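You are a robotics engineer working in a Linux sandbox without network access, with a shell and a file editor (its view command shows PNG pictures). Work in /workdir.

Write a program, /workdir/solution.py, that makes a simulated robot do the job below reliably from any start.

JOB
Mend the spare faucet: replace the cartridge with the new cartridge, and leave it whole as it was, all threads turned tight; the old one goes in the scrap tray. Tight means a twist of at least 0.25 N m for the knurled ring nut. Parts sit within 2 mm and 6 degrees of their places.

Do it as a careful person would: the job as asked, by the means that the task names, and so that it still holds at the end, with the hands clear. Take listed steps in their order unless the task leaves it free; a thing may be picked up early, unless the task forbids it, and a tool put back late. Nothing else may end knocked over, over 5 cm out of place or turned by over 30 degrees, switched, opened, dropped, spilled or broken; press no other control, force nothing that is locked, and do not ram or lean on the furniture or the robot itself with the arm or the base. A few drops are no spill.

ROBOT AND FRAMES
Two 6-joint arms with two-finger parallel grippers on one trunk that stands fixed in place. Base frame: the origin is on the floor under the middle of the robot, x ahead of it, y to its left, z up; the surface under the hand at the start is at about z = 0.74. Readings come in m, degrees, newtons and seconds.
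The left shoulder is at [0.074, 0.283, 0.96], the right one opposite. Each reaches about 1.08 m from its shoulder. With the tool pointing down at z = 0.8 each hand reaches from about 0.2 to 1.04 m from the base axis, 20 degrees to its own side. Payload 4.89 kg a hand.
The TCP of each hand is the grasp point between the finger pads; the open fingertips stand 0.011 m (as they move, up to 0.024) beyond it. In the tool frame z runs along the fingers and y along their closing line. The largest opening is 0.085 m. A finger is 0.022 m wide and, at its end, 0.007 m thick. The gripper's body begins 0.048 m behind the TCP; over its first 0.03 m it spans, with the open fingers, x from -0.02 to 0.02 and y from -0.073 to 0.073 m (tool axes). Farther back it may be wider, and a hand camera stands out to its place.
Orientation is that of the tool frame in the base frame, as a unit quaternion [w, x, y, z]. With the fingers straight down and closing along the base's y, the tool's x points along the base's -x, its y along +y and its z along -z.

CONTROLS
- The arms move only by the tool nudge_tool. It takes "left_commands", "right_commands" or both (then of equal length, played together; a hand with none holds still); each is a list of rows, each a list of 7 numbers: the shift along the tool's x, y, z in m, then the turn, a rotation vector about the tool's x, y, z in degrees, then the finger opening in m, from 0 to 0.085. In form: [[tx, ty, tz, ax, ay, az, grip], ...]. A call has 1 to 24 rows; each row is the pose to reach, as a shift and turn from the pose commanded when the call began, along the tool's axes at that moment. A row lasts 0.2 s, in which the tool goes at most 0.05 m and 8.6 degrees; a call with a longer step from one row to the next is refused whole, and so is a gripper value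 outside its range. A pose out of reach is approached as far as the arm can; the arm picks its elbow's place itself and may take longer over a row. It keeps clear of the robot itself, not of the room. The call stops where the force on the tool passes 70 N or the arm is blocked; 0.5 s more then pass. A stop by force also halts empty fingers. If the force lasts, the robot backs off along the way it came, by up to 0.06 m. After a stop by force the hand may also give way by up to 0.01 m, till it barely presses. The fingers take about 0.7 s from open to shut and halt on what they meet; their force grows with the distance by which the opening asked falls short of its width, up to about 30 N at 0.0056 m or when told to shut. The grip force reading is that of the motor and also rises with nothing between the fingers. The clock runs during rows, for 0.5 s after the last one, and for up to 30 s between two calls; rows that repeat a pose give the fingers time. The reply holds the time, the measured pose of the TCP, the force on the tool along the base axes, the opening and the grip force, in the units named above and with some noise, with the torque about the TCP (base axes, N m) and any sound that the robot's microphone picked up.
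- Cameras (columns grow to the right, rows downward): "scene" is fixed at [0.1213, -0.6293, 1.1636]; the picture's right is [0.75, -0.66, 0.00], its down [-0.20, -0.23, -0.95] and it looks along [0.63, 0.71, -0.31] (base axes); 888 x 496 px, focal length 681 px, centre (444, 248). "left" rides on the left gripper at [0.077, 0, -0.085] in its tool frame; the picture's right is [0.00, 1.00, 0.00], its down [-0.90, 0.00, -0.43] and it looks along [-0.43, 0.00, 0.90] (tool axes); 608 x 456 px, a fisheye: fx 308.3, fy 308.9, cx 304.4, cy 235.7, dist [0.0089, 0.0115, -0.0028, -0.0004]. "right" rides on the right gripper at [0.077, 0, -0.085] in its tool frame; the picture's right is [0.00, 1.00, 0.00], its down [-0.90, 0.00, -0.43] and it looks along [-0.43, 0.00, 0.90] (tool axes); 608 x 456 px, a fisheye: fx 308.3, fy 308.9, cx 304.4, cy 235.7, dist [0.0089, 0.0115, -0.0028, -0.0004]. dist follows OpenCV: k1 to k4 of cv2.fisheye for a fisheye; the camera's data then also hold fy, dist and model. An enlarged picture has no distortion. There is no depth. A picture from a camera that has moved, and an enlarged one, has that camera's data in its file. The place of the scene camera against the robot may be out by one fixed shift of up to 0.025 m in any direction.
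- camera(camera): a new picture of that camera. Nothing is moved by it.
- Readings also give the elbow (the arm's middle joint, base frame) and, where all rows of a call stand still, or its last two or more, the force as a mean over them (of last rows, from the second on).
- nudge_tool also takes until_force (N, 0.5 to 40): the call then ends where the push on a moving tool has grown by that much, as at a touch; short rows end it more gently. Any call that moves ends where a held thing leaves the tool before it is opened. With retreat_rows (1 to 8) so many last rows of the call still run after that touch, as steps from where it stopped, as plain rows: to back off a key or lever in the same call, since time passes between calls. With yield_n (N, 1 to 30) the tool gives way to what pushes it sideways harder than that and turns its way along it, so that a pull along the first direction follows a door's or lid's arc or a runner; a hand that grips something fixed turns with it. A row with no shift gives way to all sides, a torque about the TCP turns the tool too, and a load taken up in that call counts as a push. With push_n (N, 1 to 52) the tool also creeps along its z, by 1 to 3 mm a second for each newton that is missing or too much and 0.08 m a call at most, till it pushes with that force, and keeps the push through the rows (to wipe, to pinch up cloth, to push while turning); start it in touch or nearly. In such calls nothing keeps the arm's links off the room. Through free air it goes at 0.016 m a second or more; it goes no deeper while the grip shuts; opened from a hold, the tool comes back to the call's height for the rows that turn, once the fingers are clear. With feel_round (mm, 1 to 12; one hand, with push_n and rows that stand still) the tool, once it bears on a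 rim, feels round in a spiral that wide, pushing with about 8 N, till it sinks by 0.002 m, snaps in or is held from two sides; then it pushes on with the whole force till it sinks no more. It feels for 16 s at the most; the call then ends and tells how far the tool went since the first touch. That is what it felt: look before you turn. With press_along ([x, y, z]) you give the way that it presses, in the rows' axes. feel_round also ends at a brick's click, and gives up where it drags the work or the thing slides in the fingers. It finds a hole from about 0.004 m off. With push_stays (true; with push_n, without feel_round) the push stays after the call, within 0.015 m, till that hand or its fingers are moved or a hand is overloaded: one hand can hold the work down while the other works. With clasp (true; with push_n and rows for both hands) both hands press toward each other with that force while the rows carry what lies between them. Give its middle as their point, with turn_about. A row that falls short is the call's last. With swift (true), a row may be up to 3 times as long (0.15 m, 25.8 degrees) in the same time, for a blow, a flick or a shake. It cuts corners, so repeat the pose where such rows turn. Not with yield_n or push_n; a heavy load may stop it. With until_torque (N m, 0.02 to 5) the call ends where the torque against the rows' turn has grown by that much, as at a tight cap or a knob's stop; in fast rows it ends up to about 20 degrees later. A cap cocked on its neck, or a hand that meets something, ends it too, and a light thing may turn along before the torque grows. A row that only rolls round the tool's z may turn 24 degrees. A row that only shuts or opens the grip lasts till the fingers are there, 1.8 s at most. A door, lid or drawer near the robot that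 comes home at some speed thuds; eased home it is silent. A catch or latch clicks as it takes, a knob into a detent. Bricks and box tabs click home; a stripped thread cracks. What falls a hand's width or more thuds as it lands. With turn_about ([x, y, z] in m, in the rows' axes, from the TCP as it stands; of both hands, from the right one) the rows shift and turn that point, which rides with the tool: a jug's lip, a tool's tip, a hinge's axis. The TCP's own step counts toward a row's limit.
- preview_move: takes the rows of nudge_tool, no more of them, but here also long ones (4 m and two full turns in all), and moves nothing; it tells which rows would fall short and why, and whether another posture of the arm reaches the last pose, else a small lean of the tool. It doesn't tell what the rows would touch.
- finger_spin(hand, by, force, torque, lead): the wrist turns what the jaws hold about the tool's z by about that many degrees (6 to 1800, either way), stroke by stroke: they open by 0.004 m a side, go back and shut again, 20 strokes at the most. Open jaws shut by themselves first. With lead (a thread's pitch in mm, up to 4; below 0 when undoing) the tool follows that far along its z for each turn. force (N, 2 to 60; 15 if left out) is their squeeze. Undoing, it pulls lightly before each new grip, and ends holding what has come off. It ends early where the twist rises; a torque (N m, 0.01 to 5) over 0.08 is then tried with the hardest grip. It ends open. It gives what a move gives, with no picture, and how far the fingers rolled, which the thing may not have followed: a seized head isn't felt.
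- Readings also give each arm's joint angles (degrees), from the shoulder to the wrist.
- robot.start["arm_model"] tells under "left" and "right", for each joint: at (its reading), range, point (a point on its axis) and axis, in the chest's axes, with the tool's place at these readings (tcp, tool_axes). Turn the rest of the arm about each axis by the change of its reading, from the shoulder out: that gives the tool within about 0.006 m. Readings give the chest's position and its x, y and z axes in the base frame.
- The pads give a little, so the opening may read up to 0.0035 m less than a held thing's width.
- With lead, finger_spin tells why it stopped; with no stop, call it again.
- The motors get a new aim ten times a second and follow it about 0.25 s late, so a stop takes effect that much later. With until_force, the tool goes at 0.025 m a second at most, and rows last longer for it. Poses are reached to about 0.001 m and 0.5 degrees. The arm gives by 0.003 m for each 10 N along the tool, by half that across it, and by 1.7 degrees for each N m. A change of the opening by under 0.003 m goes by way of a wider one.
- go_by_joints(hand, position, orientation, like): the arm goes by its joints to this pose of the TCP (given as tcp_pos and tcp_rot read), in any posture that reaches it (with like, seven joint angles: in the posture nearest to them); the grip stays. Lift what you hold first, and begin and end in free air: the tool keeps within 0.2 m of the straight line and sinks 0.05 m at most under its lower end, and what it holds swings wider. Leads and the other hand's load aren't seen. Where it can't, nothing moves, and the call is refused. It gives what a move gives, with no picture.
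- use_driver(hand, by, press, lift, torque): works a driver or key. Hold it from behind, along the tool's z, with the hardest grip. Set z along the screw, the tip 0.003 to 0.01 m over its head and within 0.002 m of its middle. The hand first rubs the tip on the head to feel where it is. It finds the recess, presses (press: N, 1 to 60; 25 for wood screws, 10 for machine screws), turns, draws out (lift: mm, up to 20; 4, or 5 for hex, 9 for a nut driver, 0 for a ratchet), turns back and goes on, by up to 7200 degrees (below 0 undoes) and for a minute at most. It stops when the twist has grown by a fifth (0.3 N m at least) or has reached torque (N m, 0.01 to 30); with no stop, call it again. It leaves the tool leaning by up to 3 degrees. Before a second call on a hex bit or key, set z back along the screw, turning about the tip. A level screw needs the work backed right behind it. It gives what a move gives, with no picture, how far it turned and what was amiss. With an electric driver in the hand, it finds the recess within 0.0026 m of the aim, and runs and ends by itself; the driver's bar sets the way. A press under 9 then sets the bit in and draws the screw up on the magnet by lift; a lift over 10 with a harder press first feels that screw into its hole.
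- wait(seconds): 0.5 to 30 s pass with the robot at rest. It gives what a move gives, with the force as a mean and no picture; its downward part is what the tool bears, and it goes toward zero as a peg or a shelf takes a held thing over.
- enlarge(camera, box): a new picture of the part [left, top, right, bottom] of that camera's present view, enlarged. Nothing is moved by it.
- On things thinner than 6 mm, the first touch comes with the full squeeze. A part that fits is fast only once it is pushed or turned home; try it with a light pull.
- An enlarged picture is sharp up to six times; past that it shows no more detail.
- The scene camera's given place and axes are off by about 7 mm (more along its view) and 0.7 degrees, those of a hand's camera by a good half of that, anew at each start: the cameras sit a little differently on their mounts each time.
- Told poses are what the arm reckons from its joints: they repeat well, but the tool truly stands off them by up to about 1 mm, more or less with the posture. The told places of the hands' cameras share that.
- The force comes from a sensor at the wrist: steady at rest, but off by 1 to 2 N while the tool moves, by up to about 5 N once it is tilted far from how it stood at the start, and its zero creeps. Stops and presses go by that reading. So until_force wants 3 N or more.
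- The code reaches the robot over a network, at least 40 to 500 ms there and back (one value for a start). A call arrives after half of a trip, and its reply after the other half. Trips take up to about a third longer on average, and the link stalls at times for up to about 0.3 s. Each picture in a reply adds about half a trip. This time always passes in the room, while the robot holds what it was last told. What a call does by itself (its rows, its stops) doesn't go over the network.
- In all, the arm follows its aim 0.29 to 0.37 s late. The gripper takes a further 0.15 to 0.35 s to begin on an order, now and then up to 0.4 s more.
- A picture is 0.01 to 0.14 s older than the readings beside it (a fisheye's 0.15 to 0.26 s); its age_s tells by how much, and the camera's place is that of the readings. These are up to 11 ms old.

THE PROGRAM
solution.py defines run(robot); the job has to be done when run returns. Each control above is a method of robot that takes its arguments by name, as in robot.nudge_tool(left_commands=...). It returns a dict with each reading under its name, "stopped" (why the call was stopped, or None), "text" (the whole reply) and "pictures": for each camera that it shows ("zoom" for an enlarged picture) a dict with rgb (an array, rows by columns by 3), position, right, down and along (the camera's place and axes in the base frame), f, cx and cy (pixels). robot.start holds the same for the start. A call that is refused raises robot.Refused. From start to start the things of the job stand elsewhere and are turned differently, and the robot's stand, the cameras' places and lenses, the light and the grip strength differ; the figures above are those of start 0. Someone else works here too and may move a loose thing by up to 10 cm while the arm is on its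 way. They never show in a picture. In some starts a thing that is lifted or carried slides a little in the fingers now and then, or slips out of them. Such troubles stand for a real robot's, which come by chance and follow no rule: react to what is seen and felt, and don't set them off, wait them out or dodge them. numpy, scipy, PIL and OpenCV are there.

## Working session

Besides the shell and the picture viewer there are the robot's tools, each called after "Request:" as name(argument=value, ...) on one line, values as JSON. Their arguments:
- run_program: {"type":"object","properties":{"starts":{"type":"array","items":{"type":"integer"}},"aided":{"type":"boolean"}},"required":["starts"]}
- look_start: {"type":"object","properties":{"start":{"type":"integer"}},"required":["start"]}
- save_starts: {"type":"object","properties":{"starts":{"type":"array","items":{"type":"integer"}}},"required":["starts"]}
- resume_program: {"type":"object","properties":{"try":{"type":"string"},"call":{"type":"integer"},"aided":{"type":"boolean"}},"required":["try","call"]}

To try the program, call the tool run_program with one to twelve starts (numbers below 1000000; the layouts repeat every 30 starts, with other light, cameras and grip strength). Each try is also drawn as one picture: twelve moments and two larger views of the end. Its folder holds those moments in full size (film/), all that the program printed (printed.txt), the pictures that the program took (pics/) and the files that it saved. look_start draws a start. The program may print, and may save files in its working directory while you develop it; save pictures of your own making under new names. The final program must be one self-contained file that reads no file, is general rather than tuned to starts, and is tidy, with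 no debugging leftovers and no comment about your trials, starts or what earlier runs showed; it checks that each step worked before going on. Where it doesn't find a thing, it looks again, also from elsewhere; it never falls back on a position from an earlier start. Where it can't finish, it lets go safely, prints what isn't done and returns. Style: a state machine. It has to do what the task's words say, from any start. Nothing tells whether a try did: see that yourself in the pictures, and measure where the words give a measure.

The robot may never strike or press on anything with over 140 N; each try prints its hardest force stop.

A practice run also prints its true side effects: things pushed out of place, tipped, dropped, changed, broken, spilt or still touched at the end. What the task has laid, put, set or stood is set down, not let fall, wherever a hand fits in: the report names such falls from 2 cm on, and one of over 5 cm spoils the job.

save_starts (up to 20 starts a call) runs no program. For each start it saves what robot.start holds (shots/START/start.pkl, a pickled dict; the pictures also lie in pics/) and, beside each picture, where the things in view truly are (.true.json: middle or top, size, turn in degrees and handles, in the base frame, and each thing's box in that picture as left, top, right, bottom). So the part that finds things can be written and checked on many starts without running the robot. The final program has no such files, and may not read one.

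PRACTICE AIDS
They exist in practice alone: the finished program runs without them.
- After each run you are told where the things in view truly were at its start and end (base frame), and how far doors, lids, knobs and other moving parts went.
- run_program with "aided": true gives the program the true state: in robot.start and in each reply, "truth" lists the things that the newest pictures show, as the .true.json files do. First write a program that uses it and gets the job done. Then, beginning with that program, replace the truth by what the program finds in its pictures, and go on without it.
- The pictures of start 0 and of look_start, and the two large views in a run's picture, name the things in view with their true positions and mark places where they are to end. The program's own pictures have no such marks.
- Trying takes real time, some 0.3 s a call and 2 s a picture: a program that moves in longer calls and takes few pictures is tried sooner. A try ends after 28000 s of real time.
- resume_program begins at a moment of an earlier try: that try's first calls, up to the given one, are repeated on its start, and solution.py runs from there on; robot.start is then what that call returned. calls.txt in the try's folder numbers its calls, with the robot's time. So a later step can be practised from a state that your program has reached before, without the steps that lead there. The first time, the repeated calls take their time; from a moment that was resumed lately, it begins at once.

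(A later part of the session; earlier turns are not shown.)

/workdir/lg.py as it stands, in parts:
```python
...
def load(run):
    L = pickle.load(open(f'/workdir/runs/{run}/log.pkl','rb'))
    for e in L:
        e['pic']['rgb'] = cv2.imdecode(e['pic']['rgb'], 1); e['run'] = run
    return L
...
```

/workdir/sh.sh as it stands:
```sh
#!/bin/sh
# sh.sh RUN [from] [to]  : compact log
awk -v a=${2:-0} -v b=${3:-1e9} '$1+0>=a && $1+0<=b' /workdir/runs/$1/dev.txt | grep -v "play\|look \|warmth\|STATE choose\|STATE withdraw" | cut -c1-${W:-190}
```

```bash
cd /workdir; W=170 ./sh.sh 035_start153 330 1410 | grep -v "rehearse False" | head -230
```

```text
 330.7   tray (665.0 -220.4 740.0 y58.7 t0.0) [0.668, -0.225, 0.75]
 332.8   glance new cartridge 0.63 (643.6 100.5 768.5 y168.3 t90.6) T[[0.676, 0.084, 0.77] y154.0 t90 z0.743] 1.2s
 335.5   glance new cartridge 0.24 (759.5 286.5 757.4 y102.2 t89.8) T[[0.676, 0.084, 0.77] y154.0 t90 z0.743] 1.4s
 338.2   glance new cartridge 0.76 (666.1 -223.8 740.6 y-1.8 t0.7) T[[0.676, 0.084, 0.77] y154.0 t90 z0.743] 1.4s
 341.0   glance new cartridge 0.47 (613.3 -57.6 745.8 y-0.4 t2.1) T[[0.676, 0.084, 0.77] y154.0 t90 z0.743] 1.2s
 343.6   glance new cartridge 0.31 (468.6 42.4 746.0 y-0.3 t1.0) T[[0.676, 0.084, 0.77] y154.0 t90 z0.743] 1.4s
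 352.7   part new cartridge 0.73 (644.8 100.7 767.7 y63.6 t89.8) mid[675.8  85.4 767.8] T[[0.676, 0.084, 0.77] y154.0 t90 z0.743] 1.7s
 352.7   part new cartridge 0.45 (666.1 108.1 775.7 y-44.6 t108.6) mid[650.4  79.5 764.7] T[[0.676, 0.084, 0.77] y154.0 t90 z0.743] 1.6s
 352.7   part new cartridge 0.43 (654.3 82.2 799.4 y-87.2 t152.9) mid[650.4  97.4 768.7] T[[0.676, 0.084, 0.77] y154.0 t90 z0.743] 1.3s
 352.7   IDENT new cartridge 0.73 (644.8 100.7 767.8 y63.7 t90.0) mid[675.8  85.4 767.8] T[[0.676, 0.084, 0.77] y154.0 t90 z0.743] 14.7s
 352.7 STATE grasp new cartridge
 352.7 STATE turn_up new cartridge
 352.7   PLAN None 4.2s
 352.7 STATE shove new cartridge
 352.7   SHOVE left [ 69.282 -40.      0.   ] p [0.624 0.128 0.78 ] yaw 30 lean [-20.  35.   0.] j7 30 3.5s
 385.7   part new cartridge 0.81 (644.7 100.7 767.8 y63.7 t90.0) mid[675.7  85.4 767.8] T[[0.676, 0.084, 0.77] y154.0 t90 z0.743] 1.8s
 385.7   rehearse True left [0.62 0.12 0.78] [-52.  30.   0.]
 385.7   rehearse True left [0.62 0.13 0.78] [-20.  35.   0.]
 385.7   SHOVE left [ 69.282 -40.      0.   ] p [0.624 0.128 0.78 ] yaw 30 lean [-20.  35.   0.] j7 30 3.2s
 423.0   rehearse True left [0.65 0.14 0.82] [-20.  34.   0.]
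 427.1 STATE search new cartridge
 431.2   tray (665.3 -220.2 740.0 y59.0 t0.0) [0.668, -0.225, 0.75]
 433.3   glance new cartridge 0.35 (689.4 14.6 758.0 y-162.4 t91.2) T[[0.716, 0.043, 0.769] y118.0 t90 z0.743] 1.1s
 435.9   glance new cartridge 0.25 (756.7 281.2 768.5 y-115.4 t91.8) T[[0.716, 0.043, 0.769] y118.0 t90 z0.743] 1.4s
 438.7   glance new cartridge 0.47 (612.0 -57.0 745.6 y0.3 t3.0) T[[0.716, 0.043, 0.769] y118.0 t90 z0.743] 1.4s
 441.5   glance new cartridge 0.76 (666.2 -222.8 741.2 y-1.5 t0.4) T[[0.716, 0.043, 0.769] y118.0 t90 z0.743] 1.1s
 444.0   glance new cartridge 0.34 (469.9 42.6 752.1 y-0.5 t0.6) T[[0.716, 0.043, 0.769] y118.0 t90 z0.743] 1.3s
 452.0   part new cartridge 0.52 (602.4 -73.6 789.4 y116.4 t151.2) mid[618.8 -70.7 759.2] T[[0.716, 0.043, 0.769] y118.0 t90 z0.743] 1.9s
 452.0   part new cartridge 0.66 (614.4 -64.9 777.5 y71.4 t145.1) mid[619.3 -84.  749.2] T[[0.716, 0.043, 0.769] y118.0 t90 z0.743] 1.6s
 452.0   part new cartridge 0.38 (613.7 -70.3 738.1 y115.6 t4.5) mid[615.1 -67.9 772.5] T[[0.716, 0.043, 0.769] y118.0 t90 z0.743] 1.8s
 452.0   IDENT new cartridge 0.66 (614.4 -64.9 800.1 y71.4 t145.1) mid[619.3 -84.  771.8] T[[0.716, 0.043, 0.769] y118.0 t90 z0.743] 15.5s
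 471.9   tray (668.1 -218.0 740.0 y59.0 t0.0) [0.668, -0.225, 0.75]
 474.2   glance new cartridge 0.63 (698.3 72.9 764.0 y9.6 t89.7) T[[0.716, 0.043, 0.769] y118.0 t90 z0.743] 1.6s
 477.1   glance new cartridge 0.29 (838.6 161.1 752.1 y-0.8 t1.9) T[[0.716, 0.043, 0.769] y118.0 t90 z0.743] 1.5s
 480.1   glance new cartridge 0.26 (670.7 99.7 757.6 y129.3 t88.3) T[[0.716, 0.043, 0.769] y118.0 t90 z0.743] 1.5s
 483.0   glance new cartridge 0.31 (985.5 272.5 758.2 y117.0 t93.4) T[[0.716, 0.043, 0.769] y118.0 t90 z0.743] 1.2s
 485.6   glance new cartridge 0.31 (760.3 299.2 756.8 y-2.5 t85.9) T[[0.716, 0.043, 0.769] y118.0 t90 z0.743] 1.4s
 493.7   part new cartridge 0.80 (699.5 74.4 767.8 y28.3 t90.2) mid[715.8  43.9 767.7] T[[0.716, 0.043, 0.769] y118.0 t90 z0.743] 2.1s
 493.7   part new cartridge 0.80 (699.5 74.4 767.8 y28.3 t90.2) mid[715.8  43.9 767.7] T[[0.716, 0.043, 0.769] y118.0 t90 z0.743] 2.0s
 493.7   part new cartridge 0.44 (722.2 66.9 760.3 y-22.9 t74.1) mid[692.7  51.8 769.7] T[[0.716, 0.043, 0.769] y118.0 t90 z0.743] 1.9s
 493.7   IDENT new cartridge 0.80 (699.5 74.4 767.7 y28.2 t90.0) mid[715.8  43.9 767.7] T[[0.716, 0.043, 0.769] y118.0 t90 z0.743] 17.2s
 493.7 STATE grasp new cartridge
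 493.7 STATE turn_up new cartridge
 493.7   PLAN None 7.3s
 493.7 STATE shove new cartridge
 493.7   SHOVE left [ 51.9615 -30.       0.    ] p [0.681 0.09  0.788] yaw 60 lean [-52.  30.   0.] j7 42 3.1s
 531.6   part new cartridge 0.83 (699.3 74.3 767.9 y27.8 t90.1) mid[715.5  43.9 767.8] T[[0.716, 0.043, 0.769] y118.0 t90 z0.743] 2.0s
 531.6   rehearse True left [0.68 0.1  0.78] [-20.  35.   0.]
 531.6   rehearse True left [0.68 0.1  0.78] [-35.  20.   0.]
 531.6   rehearse True left [0.7  0.1  0.78] [-20.  35.   0.]
 531.6   SHOVE left [ 40.    -69.282   0.   ] p [0.697 0.103 0.78 ] yaw 30 lean [-20.  35.   0.] j7 31 3.0s
 564.1   rehearse True left [0.73 0.12 0.82] [-20.  35.   0.]
 568.3 STATE search new cartridge
 572.4   tray (665.1 -220.0 740.0 y58.7 t0.0) [0.668, -0.225, 0.75]
 574.9   glance new cartridge 0.76 (776.3 39.1 759.1 y-14.1 t89.7) T[[0.777, 0.003, 0.758] y86.0 t90 z0.731] 1.5s
 582.6   part new cartridge 0.85 (778.8 38.5 756.4 y-3.8 t89.7) mid[776.4   4.1 756.6] T[[0.777, 0.003, 0.758] y86.0 t90 z0.731] 2.0s
 582.6   part new cartridge 0.30 (773.3 22.0 737.8 y-0.6 t2.2) mid[772.6  20.9 772.3] T[[0.777, 0.003, 0.758] y86.0 t90 z0.731] 0.2s
 582.6   IDENT new cartridge 0.85 (778.8 38.5 757.4 y-4.1 t90.0) mid[776.4   4.1 757.4] T[[0.777, 0.003, 0.758] y86.0 t90 z0.731] 6.3s
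 582.6 STATE grasp new cartridge
 582.6 STATE turn_up new cartridge
 582.6   PLAN left [ 0.   0.  46.5] 0.024 p [ 0.77  -0.019  0.773] yaw 91 lean [ 34. -16.   0.] j7 125 pad [ 0.  0. 20.] stance 0 0.2s
 599.9   part new cartridge 0.79 (779.0 38.3 756.0 y-3.8 t89.7) mid[776.6   3.9 756.1] T[[0.777, 0.003, 0.758] y86.0 t90 z0.731] 2.2s
 599.9   PLAN None 10.3s
 599.9 STATE shove new cartridge
 599.9   SHOVE left [-20.7055 -77.2741   0.    ] p [0.789 0.057 0.78 ] yaw -150 lean [0. 0. 0.] j7 -133 7.6s
 646.4   part new cartridge 0.79 (779.2 38.3 755.9 y-3.7 t89.8) mid[776.9   3.9 756. ] T[[0.777, 0.003, 0.758] y86.0 t90 z0.731] 2.1s
 646.4   SHOVE None 19.9s
 646.4 TROUBLE Setback('there is no room to get at the new cartridge') T[[0.777, 0.003, 0.758] y86.0 t90 z0.731]
 646.4 STATE search new cartridge
 757.5   tray (664.9 -220.7 740.0 y58.7 t0.0) [0.668, -0.225, 0.75]
 759.4   glance new cartridge 0.75 (777.0 38.3 757.6 y-65.5 t89.1) T[[0.777, 0.003, 0.758] y86.0 t90 z0.731] 1.0s
 767.3   part new cartridge 0.86 (779.0 38.7 755.9 y-4.3 t90.4) mid[776.6   4.2 755.7] T[[0.777, 0.003, 0.758] y86.0 t90 z0.731] 1.5s
 767.3   IDENT new cartridge 0.86 (779.0 38.7 757.4 y-4.0 t90.0) mid[776.6   4.2 757.4] T[[0.777, 0.003, 0.758] y86.0 t90 z0.731] 4.0s
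 767.3 STATE grasp new cartridge
 767.3 STATE turn_up new cartridge
 767.3   PLAN left [ 0.   0.  46.5] 0.024 p [ 0.771 -0.019  0.773] yaw -89 lean [ 34. -16.   0.] j7 -55 pad [ 0.  0. 20.] stance 0 0.2s
 783.0   part new cartridge 0.84 (778.9 38.4 756.2 y-3.9 t89.7) mid[776.5   4.  756.4] T[[0.777, 0.003, 0.758] y86.0 t90 z0.731] 1.7s
 783.0   rehearse True left [ 0.77 -0.02  0.77] [ 34. -16.   0.]
 783.0   PLAN left [ 0.   0.  46.5] 0.024 p [ 0.771 -0.019  0.773] yaw 91 lean [ 34. -16.   0.] j7 125 pad [-0. -0. 20.] stance 0 0.2s
 802.8 STATE lift new cartridge
 802.8   WAY [10.  0.  4.] 0.0s
 808.8 STATE park new cartridge
 810.0   load (-40.2 2.2 49.5 y-105.3 t125.1) world (787.2 40.8 802.6 y-1.7 t89.5) match 0.87 T[[0.787, 0.004, 0.804] y88.0 t90 z0.777] 0.9s
 810.0   rehearse True left [0.46 0.04 0.8 ] [-55.   2.   0.]
 810.0   rehearse True left [0.46 0.02 0.8 ] [-55.   2.   0.]
 810.0   rehearse True left [0.48 0.02 0.8 ] [-55.   2.   0.]
 810.0   rehearse True left [0.44 0.02 0.8 ] [-55.   2.   0.]
 810.0   rehearse True left [ 0.46 -0.    0.8 ] [-55.   2.   0.]
 810.0   rehearse True left [ 0.48 -0.    0.8 ] [-55.   2.   0.]
 810.0   rehearse True left [ 0.44 -0.    0.8 ] [-55.   2.   0.]
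 810.0   rehearse True left [ 0.46 -0.02  0.8 ] [-55.   2.   0.]
 810.0   rehearse True left [ 0.48 -0.02  0.8 ] [-55.   2.   0.]
 810.0   rehearse True left [ 0.5  -0.02  0.8 ] [-55.   2.   0.]
 810.0   rehearse True left [ 0.52 -0.    0.8 ] [-55.   2.   0.]
 810.0   rehearse True left [0.52 0.08 0.8 ] [52. 17.  0.]
 810.0   rehearse True left [0.46 0.1  0.8 ] [52. 17.  0.]
 810.0   rehearse True left [0.48 0.1  0.8 ] [52. 17.  0.]
 810.0   rehearse True left [0.46 0.12 0.8 ] [52. 17.  0.]
 810.0   rehearse True left [0.46 0.14 0.8 ] [52. 17.  0.]
 810.0   spot (460.0 160.0 740.0 y-140.0 t0.0) [52. 17.  0.] j7 -27 4.9s
 837.5   carry [array([ 0.78, -0.02,  0.82]), array([ 0.78, -0.02,  0.92]), array([0.46, 0.14, 0.92]), array([0.46, 0.14, 0.84])] 0.2s
 845.5   rehearse True left [0.48 0.1  0.83] [52. 17.  0.]
 849.4 STATE search new cartridge
 855.1   tray (660.3 -215.8 740.0 y58.6 t0.0) [0.668, -0.225, 0.75]
 857.1   glance new cartridge 0.68 (456.9 160.6 743.5 y0.2 t0.2) T[[0.459, 0.16, 0.775] y222.0 t0 z0.74] 1.0s
 864.0   part new cartridge 0.87 (458.4 160.3 739.0 y41.5 t0.4) mid[458.6 160.3 773.5] T[[0.459, 0.16, 0.775] y222.0 t0 z0.74] 1.5s
 864.0   IDENT new cartridge 0.87 (458.6 160.3 740.0 y41.5 t0.0) mid[458.6 160.3 774.5] T[[0.459, 0.16, 0.775] y222.0 t0 z0.74] 9.1s
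 864.0 STATE grasp new cartridge
 876.5   part new cartridge 0.91 (458.4 160.1 740.4 y41.4 t0.0) mid[458.4 160.1 774.9] T[[0.459, 0.16, 0.775] y222.0 t0 z0.74] 0.9s
 887.1   part new cartridge 0.88 (458.8 160.4 739.9 y41.4 t0.0) mid[458.8 160.4 774.4] T[[0.459, 0.16, 0.775] y222.0 t0 z0.74] 0.9s
 889.9 STATE lift new cartridge
 889.9   WAY [0. 0. 4.] 0.0s
 896.3 STATE fit new cartridge
 900.7   faucet 0.91 (673.8 25.7 740.0 y-47.4 t0.0) T[[0.645, 0.056, 0.796] y-47.0 t0 z0.74] 0.4s
 900.7   load (0.0 0.0 74.7 y180.0 t180.0) world (675.7 24.6 865.8 y-47.0 t0.4) match 0.77 T[[0.676, 0.024, 0.901] y133.0 t0 z0.866] 0.7s
 919.3 STATE check new cartridge
 919.3   rehearse True left [0.67 0.03 0.94] [-0. -0.  0.]
 923.1   faucet 0.95 (673.7 25.7 740.0 y-47.4 t0.0) T[[0.645, 0.056, 0.796] y-47.0 t0 z0.74] 0.4s
 923.1   on faucet new cartridge (-0.1 -0.1 -0.4 y1.9 t0.4) T[[0.674, 0.025, 0.859] y133.0 t0 z0.824]
 923.1 STATE grasp ring nut
 923.1 STATE turn_up ring nut
 923.1   PLAN left [0. 0. 9.] 0.0475 p [ 0.608 -0.08   0.766] yaw 21 lean [ 16. -42.   0.] j7 56 pad [ 4. -0. 20.] stance 90 0.6s
 934.7   part ring nut 0.79 (618.8 -74.9 756.3 y-0.0 t178.6) mid[618.8 -75.1 747.3] T[[0.62, -0.077, 0.749] y-71.0 t180 z0.74] 0.5s
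 934.7   rehearse True left [ 0.61 -0.08  0.77] [  9. -44.   0.]
 934.7   PLAN left [0. 0. 9.] 0.0475 p [ 0.608 -0.077  0.766] yaw -168 lean [  9. -44.   0.] j7 -136 pad [-4. -0. 20.] stance 90 0.7s
 954.4 STATE lift ring nut
 954.4   WAY [-5. -9.  4.] 0.3s
 960.7 STATE park ring nut
 961.9   load (0.4 -0.6 15.7 y16.4 t44.9) world (613.5 -82.8 809.3 y-0.3 t179.6) match 0.86 T[[0.614, -0.084, 0.803] y-71.0 t180 z0.794] 0.3s
 961.9   rehearse True left [0.46 0.12 0.77] [-45.   1.   0.]
 961.9   rehearse True left [0.46 0.08 0.77] [45.  0.  0.]
 961.9   rehearse True left [0.46 0.12 0.77] [-45.  -7.   0.]
 961.9   rehearse True left [0.46 0.08 0.77] [44.  8.  0.]
 961.9   rehearse True left [0.44 0.14 0.77] [-45.   1.   0.]
 961.9   rehearse True left [0.44 0.1  0.77] [45.  0.  0.]
 961.9   rehearse True left [0.46 0.14 0.77] [-45.  -7.   0.]
 961.9   rehearse True left [0.46 0.1  0.77] [44.  8.  0.]
 961.9   rehearse True left [0.44 0.16 0.77] [-45.   1.   0.]
 961.9   rehearse True left [0.44 0.12 0.77] [45.  0.  0.]
 961.9   rehearse True left [0.42 0.14 0.77] [-45.   1.   0.]
 961.9   rehearse True left [0.42 0.1  0.77] [45.  0.  0.]
 961.9   rehearse True left [0.42 0.16 0.77] [-45.   1.   0.]
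 961.9   rehearse True left [0.42 0.12 0.77] [45.  0.  0.]
 961.9   spot (420.0 149.0 763.6 y-0.0 t90.0) [-45.   1.   0.] j7 -99 7.7s
 977.5   carry [array([ 0.6 , -0.09,  0.82]), array([ 0.6 , -0.09,  0.84]), array([0.42, 0.16, 0.84]), array([0.42, 0.16, 0.81])] 0.2s
 985.2   rehearse True left [0.42 0.19 0.81] [-45.   2.   0.]
 989.4 STATE search ring nut
 995.1   tray (660.0 -216.4 740.0 y58.2 t0.0) [0.668, -0.225, 0.75]
 997.5   glance ring nut 0.93 (418.0 151.6 763.3 y91.5 t90.3) T[[0.42, 0.142, 0.764] y90.0 t90 z0.738] 1.0s
1005.2   part ring nut 0.86 (418.8 152.1 763.6 y-50.4 t90.0) mid[418.9 143.1 763.6] T[[0.42, 0.142, 0.764] y90.0 t90 z0.738] 0.3s
1005.2   IDENT ring nut 0.86 (418.8 152.1 764.0 y0.4 t90.0) mid[418.9 143.1 764. ] T[[0.42, 0.142, 0.764] y90.0 t90 z0.738] 2.7s
1005.2 STATE grasp ring nut
1005.2 STATE turn_up ring nut
1005.2   PLAN left [0. 0. 9.] 0.0475 p [0.419 0.126 0.775] yaw -90 lean [45.  0.  0.] j7 -41 pad [ 4.  0. 20.] stance 0 0.2s
1018.4   part ring nut 0.91 (418.9 151.5 762.9 y-67.7 t90.0) mid[418.9 142.5 762.9] T[[0.42, 0.142, 0.764] y90.0 t90 z0.738] 0.5s
1018.4   rehearse True left [0.42 0.13 0.78] [45. -0.  0.]
1018.4   PLAN left [0. 0. 9.] 0.0475 p [0.419 0.126 0.775] yaw -90 lean [45. -0.  0.] j7 -41 pad [ 4.  0. 20.] stance 0 0.2s
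1036.0 STATE lift ring nut
1036.0   WAY [0. 0. 4.] 0.0s
1041.6 STATE park ring nut
1042.7   load (10.4 -0.0 26.3 y180.0 t135.0) world (418.7 151.3 809.1 y-86.6 t89.7) match 0.70 T[[0.419, 0.142, 0.809] y90.0 t90 z0.783] 0.3s
1042.7   rehearse True left [ 0.46 -0.01  0.77] [-45.   0.   0.]
1042.7   rehearse True left [0.46 0.11 0.77] [-45.   0.   0.]
1042.7   rehearse True left [0.48 0.11 0.77] [-45.   0.   0.]
1042.7   rehearse True left [0.48 0.11 0.77] [-44.  -8.   0.]
1042.7   rehearse True left [0.5  0.11 0.77] [-44.  -8.   0.]
1042.7   rehearse True left [0.5  0.11 0.77] [-42. -15.   0.]
1042.7   rehearse True left [ 0.56 -0.05  0.77] [-44.  -8.   0.]
1042.7   rehearse True left [0.52 0.17 0.77] [-45.   0.   0.]
1042.7   spot (520.0 160.0 740.0 y-90.0 t0.0) [-45.   0.   0.] j7 -100 5.2s
1053.1   carry [array([0.42, 0.13, 0.82]), array([0.52, 0.17, 0.82]), array([0.52, 0.17, 0.81])] 0.1s
1061.0   rehearse True left [0.52 0.21 0.8 ] [-45.   0.   0.]
1065.4 STATE search ring nut
1071.1   tray (660.2 -216.2 740.0 y59.0 t0.0) [0.668, -0.225, 0.75]
1073.3   glance ring nut 0.82 (515.1 161.1 746.9 y0.1 t2.3) T[[0.52, 0.16, 0.749] y172.0 t0 z0.74] 1.1s
1080.6   part ring nut 0.85 (519.2 160.9 739.7 y-0.3 t0.1) mid[519.2 161.  748.7] T[[0.52, 0.16, 0.749] y172.0 t0 z0.74] 0.3s
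1080.6   part ring nut 0.46 (515.6 161.9 764.7 y2.4 t157.2) mid[518.8 160.5 756.4] T[[0.52, 0.16, 0.749] y172.0 t0 z0.74] 0.3s
1080.6   part ring nut 0.34 (519.7 155.5 761.5 y154.9 t81.5) mid[513.5 149.1 762.8] T[[0.52, 0.16, 0.749] y172.0 t0 z0.74] 0.1s
1080.6   IDENT ring nut 0.85 (519.3 160.9 740.0 y-0.2 t0.0) mid[519.3 160.9 749. ] T[[0.52, 0.16, 0.749] y172.0 t0 z0.74] 3.2s
1080.6 STATE grasp ring nut
1087.1   part ring nut 0.80 (519.0 161.0 740.7 y-0.2 t0.0) mid[519.  161.  749.7] T[[0.52, 0.16, 0.749] y172.0 t0 z0.74] 0.2s
1099.0   part ring nut 0.78 (520.1 160.7 739.8 y-0.2 t0.0) mid[520.1 160.7 748.8] T[[0.52, 0.16, 0.749] y172.0 t0 z0.74] 0.2s
1101.7 STATE lift ring nut
1101.7   WAY [0. 0. 4.] 0.0s
1108.5 STATE fit ring nut
1112.2   faucet 0.90 (673.6 25.8 740.0 y-47.4 t0.0) T[[0.645, 0.056, 0.796] y-47.0 t0 z0.74] 0.6s
1112.2   load (0.0 0.0 24.0 y-179.8 t180.0) world (673.4 25.2 916.7 y-47.6 t0.3) match 0.75 T[[0.674, 0.024, 0.925] y124.0 t1 z0.916] 0.2s
1126.6 STATE tighten ring nut
1187.1   faucet 0.91 (673.7 25.2 740.0 y-47.4 t0.0) T[[0.645, 0.056, 0.796] y-47.0 t0 z0.74] 0.5s
1229.3 STATE check ring nut
1229.3   rehearse True left [0.67 0.02 0.92] [-0. -0.  0.]
1234.0   faucet 0.93 (673.6 25.5 739.9 y-47.4 t0.0) T[[0.645, 0.056, 0.796] y-47.0 t0 z0.74] 0.6s
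1234.0   on faucet ring nut (-0.2 0.1 0.5 y-0.0 t0.4) T[[0.674, 0.025, 0.855] y107.0 t0 z0.846]
1234.0 STATE grasp dome
1238.4   part dome 0.88 (459.9 39.6 740.3 y-30.0 t0.0) mid[459.9  39.6 756.7] T[[0.461, 0.039, 0.757] y-30.0 t0 z0.74] 0.2s
1250.2   part dome 0.86 (460.4 39.6 739.7 y-30.0 t0.0) mid[460.4  39.6 756.1] T[[0.461, 0.039, 0.757] y-30.0 t0 z0.74] 0.3s
1253.0 STATE lift dome
1253.0   WAY [0. 0. 4.] 0.0s
1259.8 STATE fit dome
1263.5   faucet 0.89 (673.6 25.8 740.1 y-47.4 t0.0) T[[0.645, 0.056, 0.796] y-47.0 t0 z0.74] 0.7s
1263.5   load (0.0 0.0 28.1 y-150.0 t180.0) world (673.3 24.6 912.2 y-77.4 t0.3) match 0.76 T[[0.674, 0.024, 0.928] y-78.0 t0 z0.912] 0.4s
1267.9     ['heard: snap']
1279.6 STATE check dome
1279.6   rehearse True left [0.67 0.03 0.92] [ 0. -0.  0.]
1283.7   faucet 0.91 (673.7 25.5 739.9 y-47.4 t0.0) T[[0.645, 0.056, 0.796] y-47.0 t0 z0.74] 0.8s
1283.7   on faucet dome (0.1 0.0 -0.2 y0.0 t0.1) T[[0.674, 0.025, 0.857] y-78.0 t0 z0.84]
1283.7 STATE grasp lever
1288.2   part lever 0.87 (471.3 -59.2 741.7 y-0.1 t0.0) mid[438.9 -59.1 752.7] T[[0.44, -0.06, 0.751] y0.0 t0 z0.74] 0.5s
1300.4   part lever 0.26 (456.5 -56.4 741.2 y-0.9 t0.0) mid[424.1 -55.9 752.2] T[[0.387, -0.056, 0.751] y-3.0 t0 z0.74] 0.3s
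1300.4 TROUBLE Setback('the lever is not where it was') T[[0.387, -0.056, 0.751] y-3.0 t0 z0.74]
1300.4   rehearse True left [ 0.47 -0.06  0.82] [-0.  0.  0.]
1305.1 STATE search lever
1311.9   tray (663.9 -223.5 740.0 y59.0 t0.0) [0.668, -0.225, 0.75]
1314.3   glance lever 0.85 (418.7 -59.6 745.6 y-2.0 t0.5) T[[0.387, -0.056, 0.751] y-3.0 t0 z0.74] 6.1s
1327.2   part lever 0.87 (420.3 -58.5 740.4 y-3.0 t1.1) mid[387.9 -57.  751.2] T[[0.387, -0.056, 0.751] y-3.0 t0 z0.74] 1.3s
1327.2   IDENT lever 0.87 (420.3 -58.7 740.2 y-3.0 t0.0) mid[387.9 -57.  751.2] T[[0.387, -0.056, 0.751] y-3.0 t0 z0.74] 10.7s
1327.2 STATE grasp lever
1346.2   part lever 0.90 (418.7 -57.1 740.8 y-3.1 t0.0) mid[386.4 -55.4 751.8] T[[0.387, -0.056, 0.751] y-3.0 t0 z0.74] 0.7s
1358.7   part lever 0.87 (420.1 -56.9 739.7 y-3.1 t0.0) mid[387.7 -55.1 750.6] T[[0.387, -0.056, 0.751] y-3.0 t0 z0.74] 0.9s
1362.2 STATE lift lever
1362.2   WAY [0. 0. 4.] 0.0s
1369.1 STATE fit lever
1373.2   faucet 0.90 (673.6 25.8 740.0 y-47.4 t0.0) T[[0.645, 0.056, 0.796] y-47.0 t0 z0.74] 1.0s
1373.2   load (-0.0 0.0 23.8 y180.0 t180.0) world (674.4 24.6 916.3 y-47.5 t0.3) match 0.70 T[[0.653, 0.048, 0.926] y-47.0 t1 z0.914] 0.6s
1381.6     ['heard: snap']
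1388.7 STATE check lever
1388.7   rehearse True left [0.67 0.03 0.94] [ 0. -0.  0.]
1393.6   faucet 0.90 (673.5 25.6 740.0 y-47.5 t0.0) T[[0.645, 0.056, 0.796] y-47.0 t0 z0.74] 0.9s
1393.6   on faucet lever (0.0 0.0 0.6 y0.6 t0.5) T[[0.652, 0.049, 0.889] y-47.0 t0 z0.878]
1393.6 STATE inspect lever
```

View /workdir/runs/035_start153/film.png

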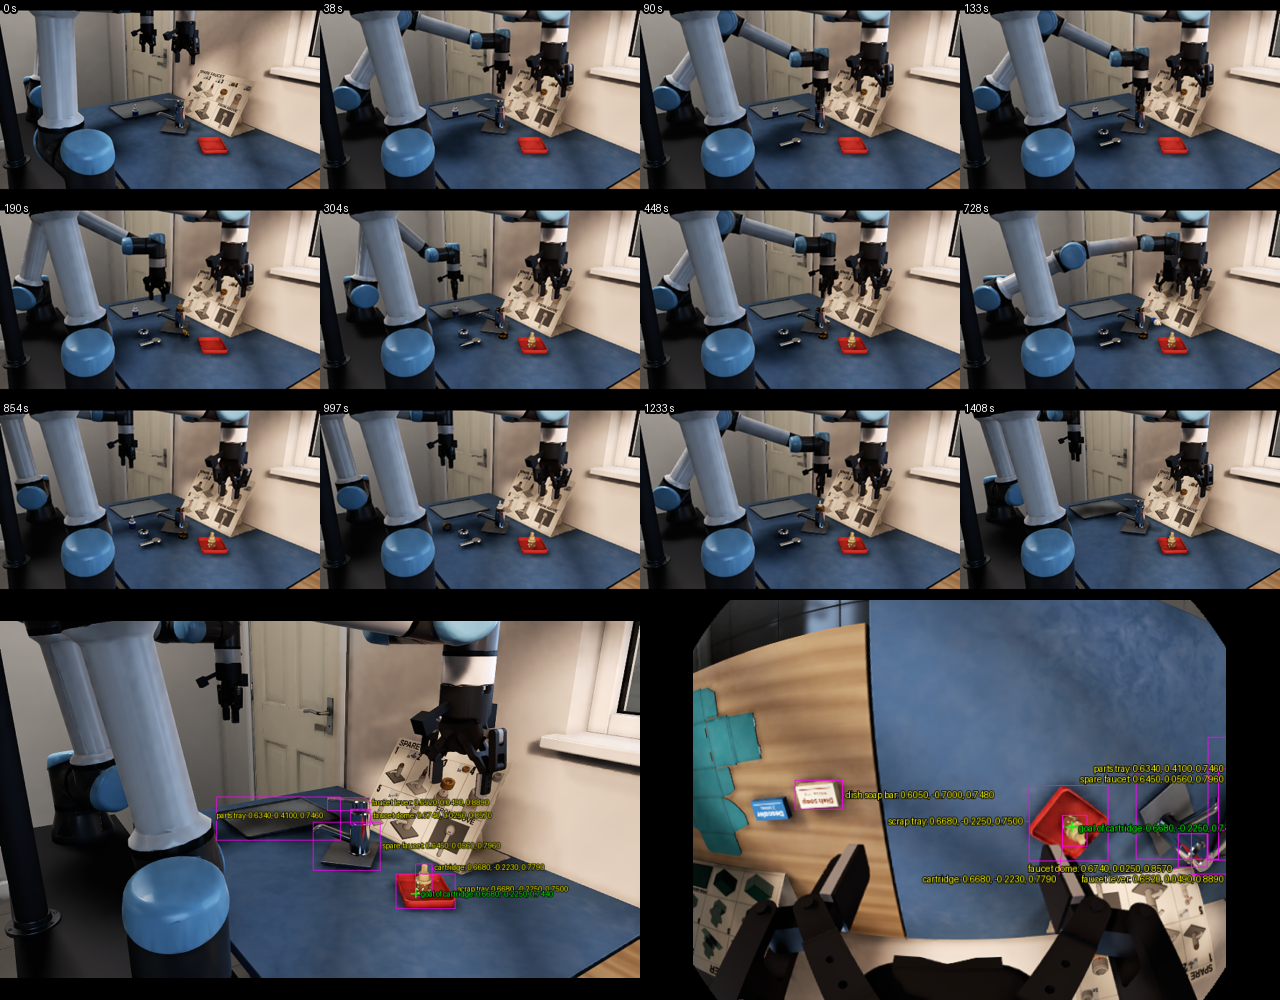

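```bash
cd /workdir && python3 - <<'E'
import pickle, cv2, numpy as np
P=pickle.load(open('runs/035_start139/log.pkl','rb'))
for i,p in enumerate(P): print(i,p['tag'],p['part'],p['side'],end=' | ')
print()
for k,v in P[-1]['truth'].items(): print(k,v)
E
cat ov.py
```

```text
0 look_round None left | 1 look_round None left | 2 look_round None left | 3 grasp lever left | 4 grasp lever left | 5 grasp lever left | 6 grasp lever left | 7 grasp lever left | 8 park lever left | 9 park lever left | 10 grasp dome left | 11 grasp dome left | 12 park dome left | 13 park dome left | 14 grasp ring nut left | 15 grasp ring nut left | 16 park ring nut left | 17 park ring nut left | 18 grasp old cartridge right | 19 grasp old cartridge right | 20 grasp old cartridge right | 21 grasp old cartridge right | 22 grasp old cartridge right | 23 scrap old cartridge right | 24 scrap old cartridge right | 25 scrap old cartridge right | 26 scrap old cartridge right | 27 search new cartridge left | 28 search new cartridge left | 29 search new cartridge left | 30 search new cartridge left | 31 search new cartridge left | 32 search new cartridge left | 33 search new cartridge left | 34 search new cartridge left | 35 grasp new cartridge left | 36 grasp new cartridge left | 37 fit new cartridge left | 38 check new cartridge left | 39 grasp ring nut left | 40 grasp ring nut left | 41 fit ring nut left | 42 tighten ring nut left | 43 check ring nut left | 44 grasp dome left | 45 grasp dome left | 46 fit dome left | 47 check dome left | 48 grasp lever left | 49 grasp lever left | 50 fit lever left | 51 check lever left | 52 inspect old cartridge right | 53 inspect old cartridge right | 
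spare faucet {'name': 'spare faucet', 'centre': [0.676, 0.042, 0.796], 'size': [0.17, 0.175, 0.112], 'yaw': -150.0, 'tilt': 0, 'foot_top_z': [0.74, 0.852]}
new cartridge {'name': 'new cartridge', 'centre': [0.698, 0.006, 0.859], 'size': [0.04, 0.035, 0.07], 'yaw': -151.0, 'tilt': 0, 'foot_top_z': [0.824, 0.894]}
faucet dome {'name': 'faucet dome', 'centre': [0.697, 0.005, 0.857], 'size': [0.052, 0.052, 0.033], 'yaw': 180.0, 'tilt': 0, 'foot_top_z': [0.84, 0.873]}
faucet lever {'name': 'faucet lever', 'centre': [0.681, 0.034, 0.889], 'size': [0.044, 0.11, 0.022], 'yaw': -149.0, 'tilt': 0, 'foot_top_z': [0.878, 0.9]}
cartridge {'name': 'cartridge', 'centre': [0.661, -0.214, 0.779], 'size': [0.04, 0.035, 0.07], 'yaw': -90.0, 'tilt': 0, 'foot_top_z': [0.744, 0.814]}
parts tray {'name': 'parts tray', 'centre': [0.757, 0.416, 0.746], 'size': [0.26, 0.33, 0.013], 'yaw': -100.0, 'tilt': 0, 'foot_top_z': [0.74, 0.753]}
scrap tray {'name': 'scrap tray', 'centre': [0.663, -0.214, 0.75], 'size': [0.13, 0.11, 0.02], 'yaw': -112.0, 'tilt': 0, 'foot_top_z': [0.74, 0.76]}
dish soap bar {'name': 'dish soap bar', 'centre': [0.655, -0.7, 0.748], 'size': [0.085, 0.046, 0.017], 'yaw': -87.0, 'tilt': 0, 'foot_top_z': [0.74, 0.757]}
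spare faucet leaflet {'name': 'spare faucet leaflet', 'centre': [0.965, -0.047, 0.873], 'size': [0.42, 0.193, 0.265], 'yaw': -90.0, 'tilt': 0, 'foot_top_z': [0.74, 1.005]}
knurled ring nut {'name': 'knurled ring nut', 'centre': [0.697, 0.005, 0.855], 'size': [0.047, 0.047, 0.018], 'yaw': 56.0, 'tilt': 0, 'foot_top_z': [0.846, 0.864]}
import sys,pickle,cv2,lg
run=sys.argv[1]; V=pickle.load(open(f'/workdir/runs/{run}/ov.pkl','rb')); L=lg.load(run)
want=[int(x) for x in sys.argv[2].split(',')]; ims=[]
for n in want:
    o=[v for v in V if v[0]==n]
    ims.append((f'{n} {o[-1][1]}',cv2.imdecode(o[-1][2],1)) if o and len(sys.argv)<4 else (n,L[n]['pic']['rgb']))
lg.sheet(ims,min(4,len(ims)),440)
```

```bash
cd /workdir && python3 ov.py 035_start139 10,21,32,33,34,35,38,45,47,51,1,6 raw
```

```text
(no output)
```

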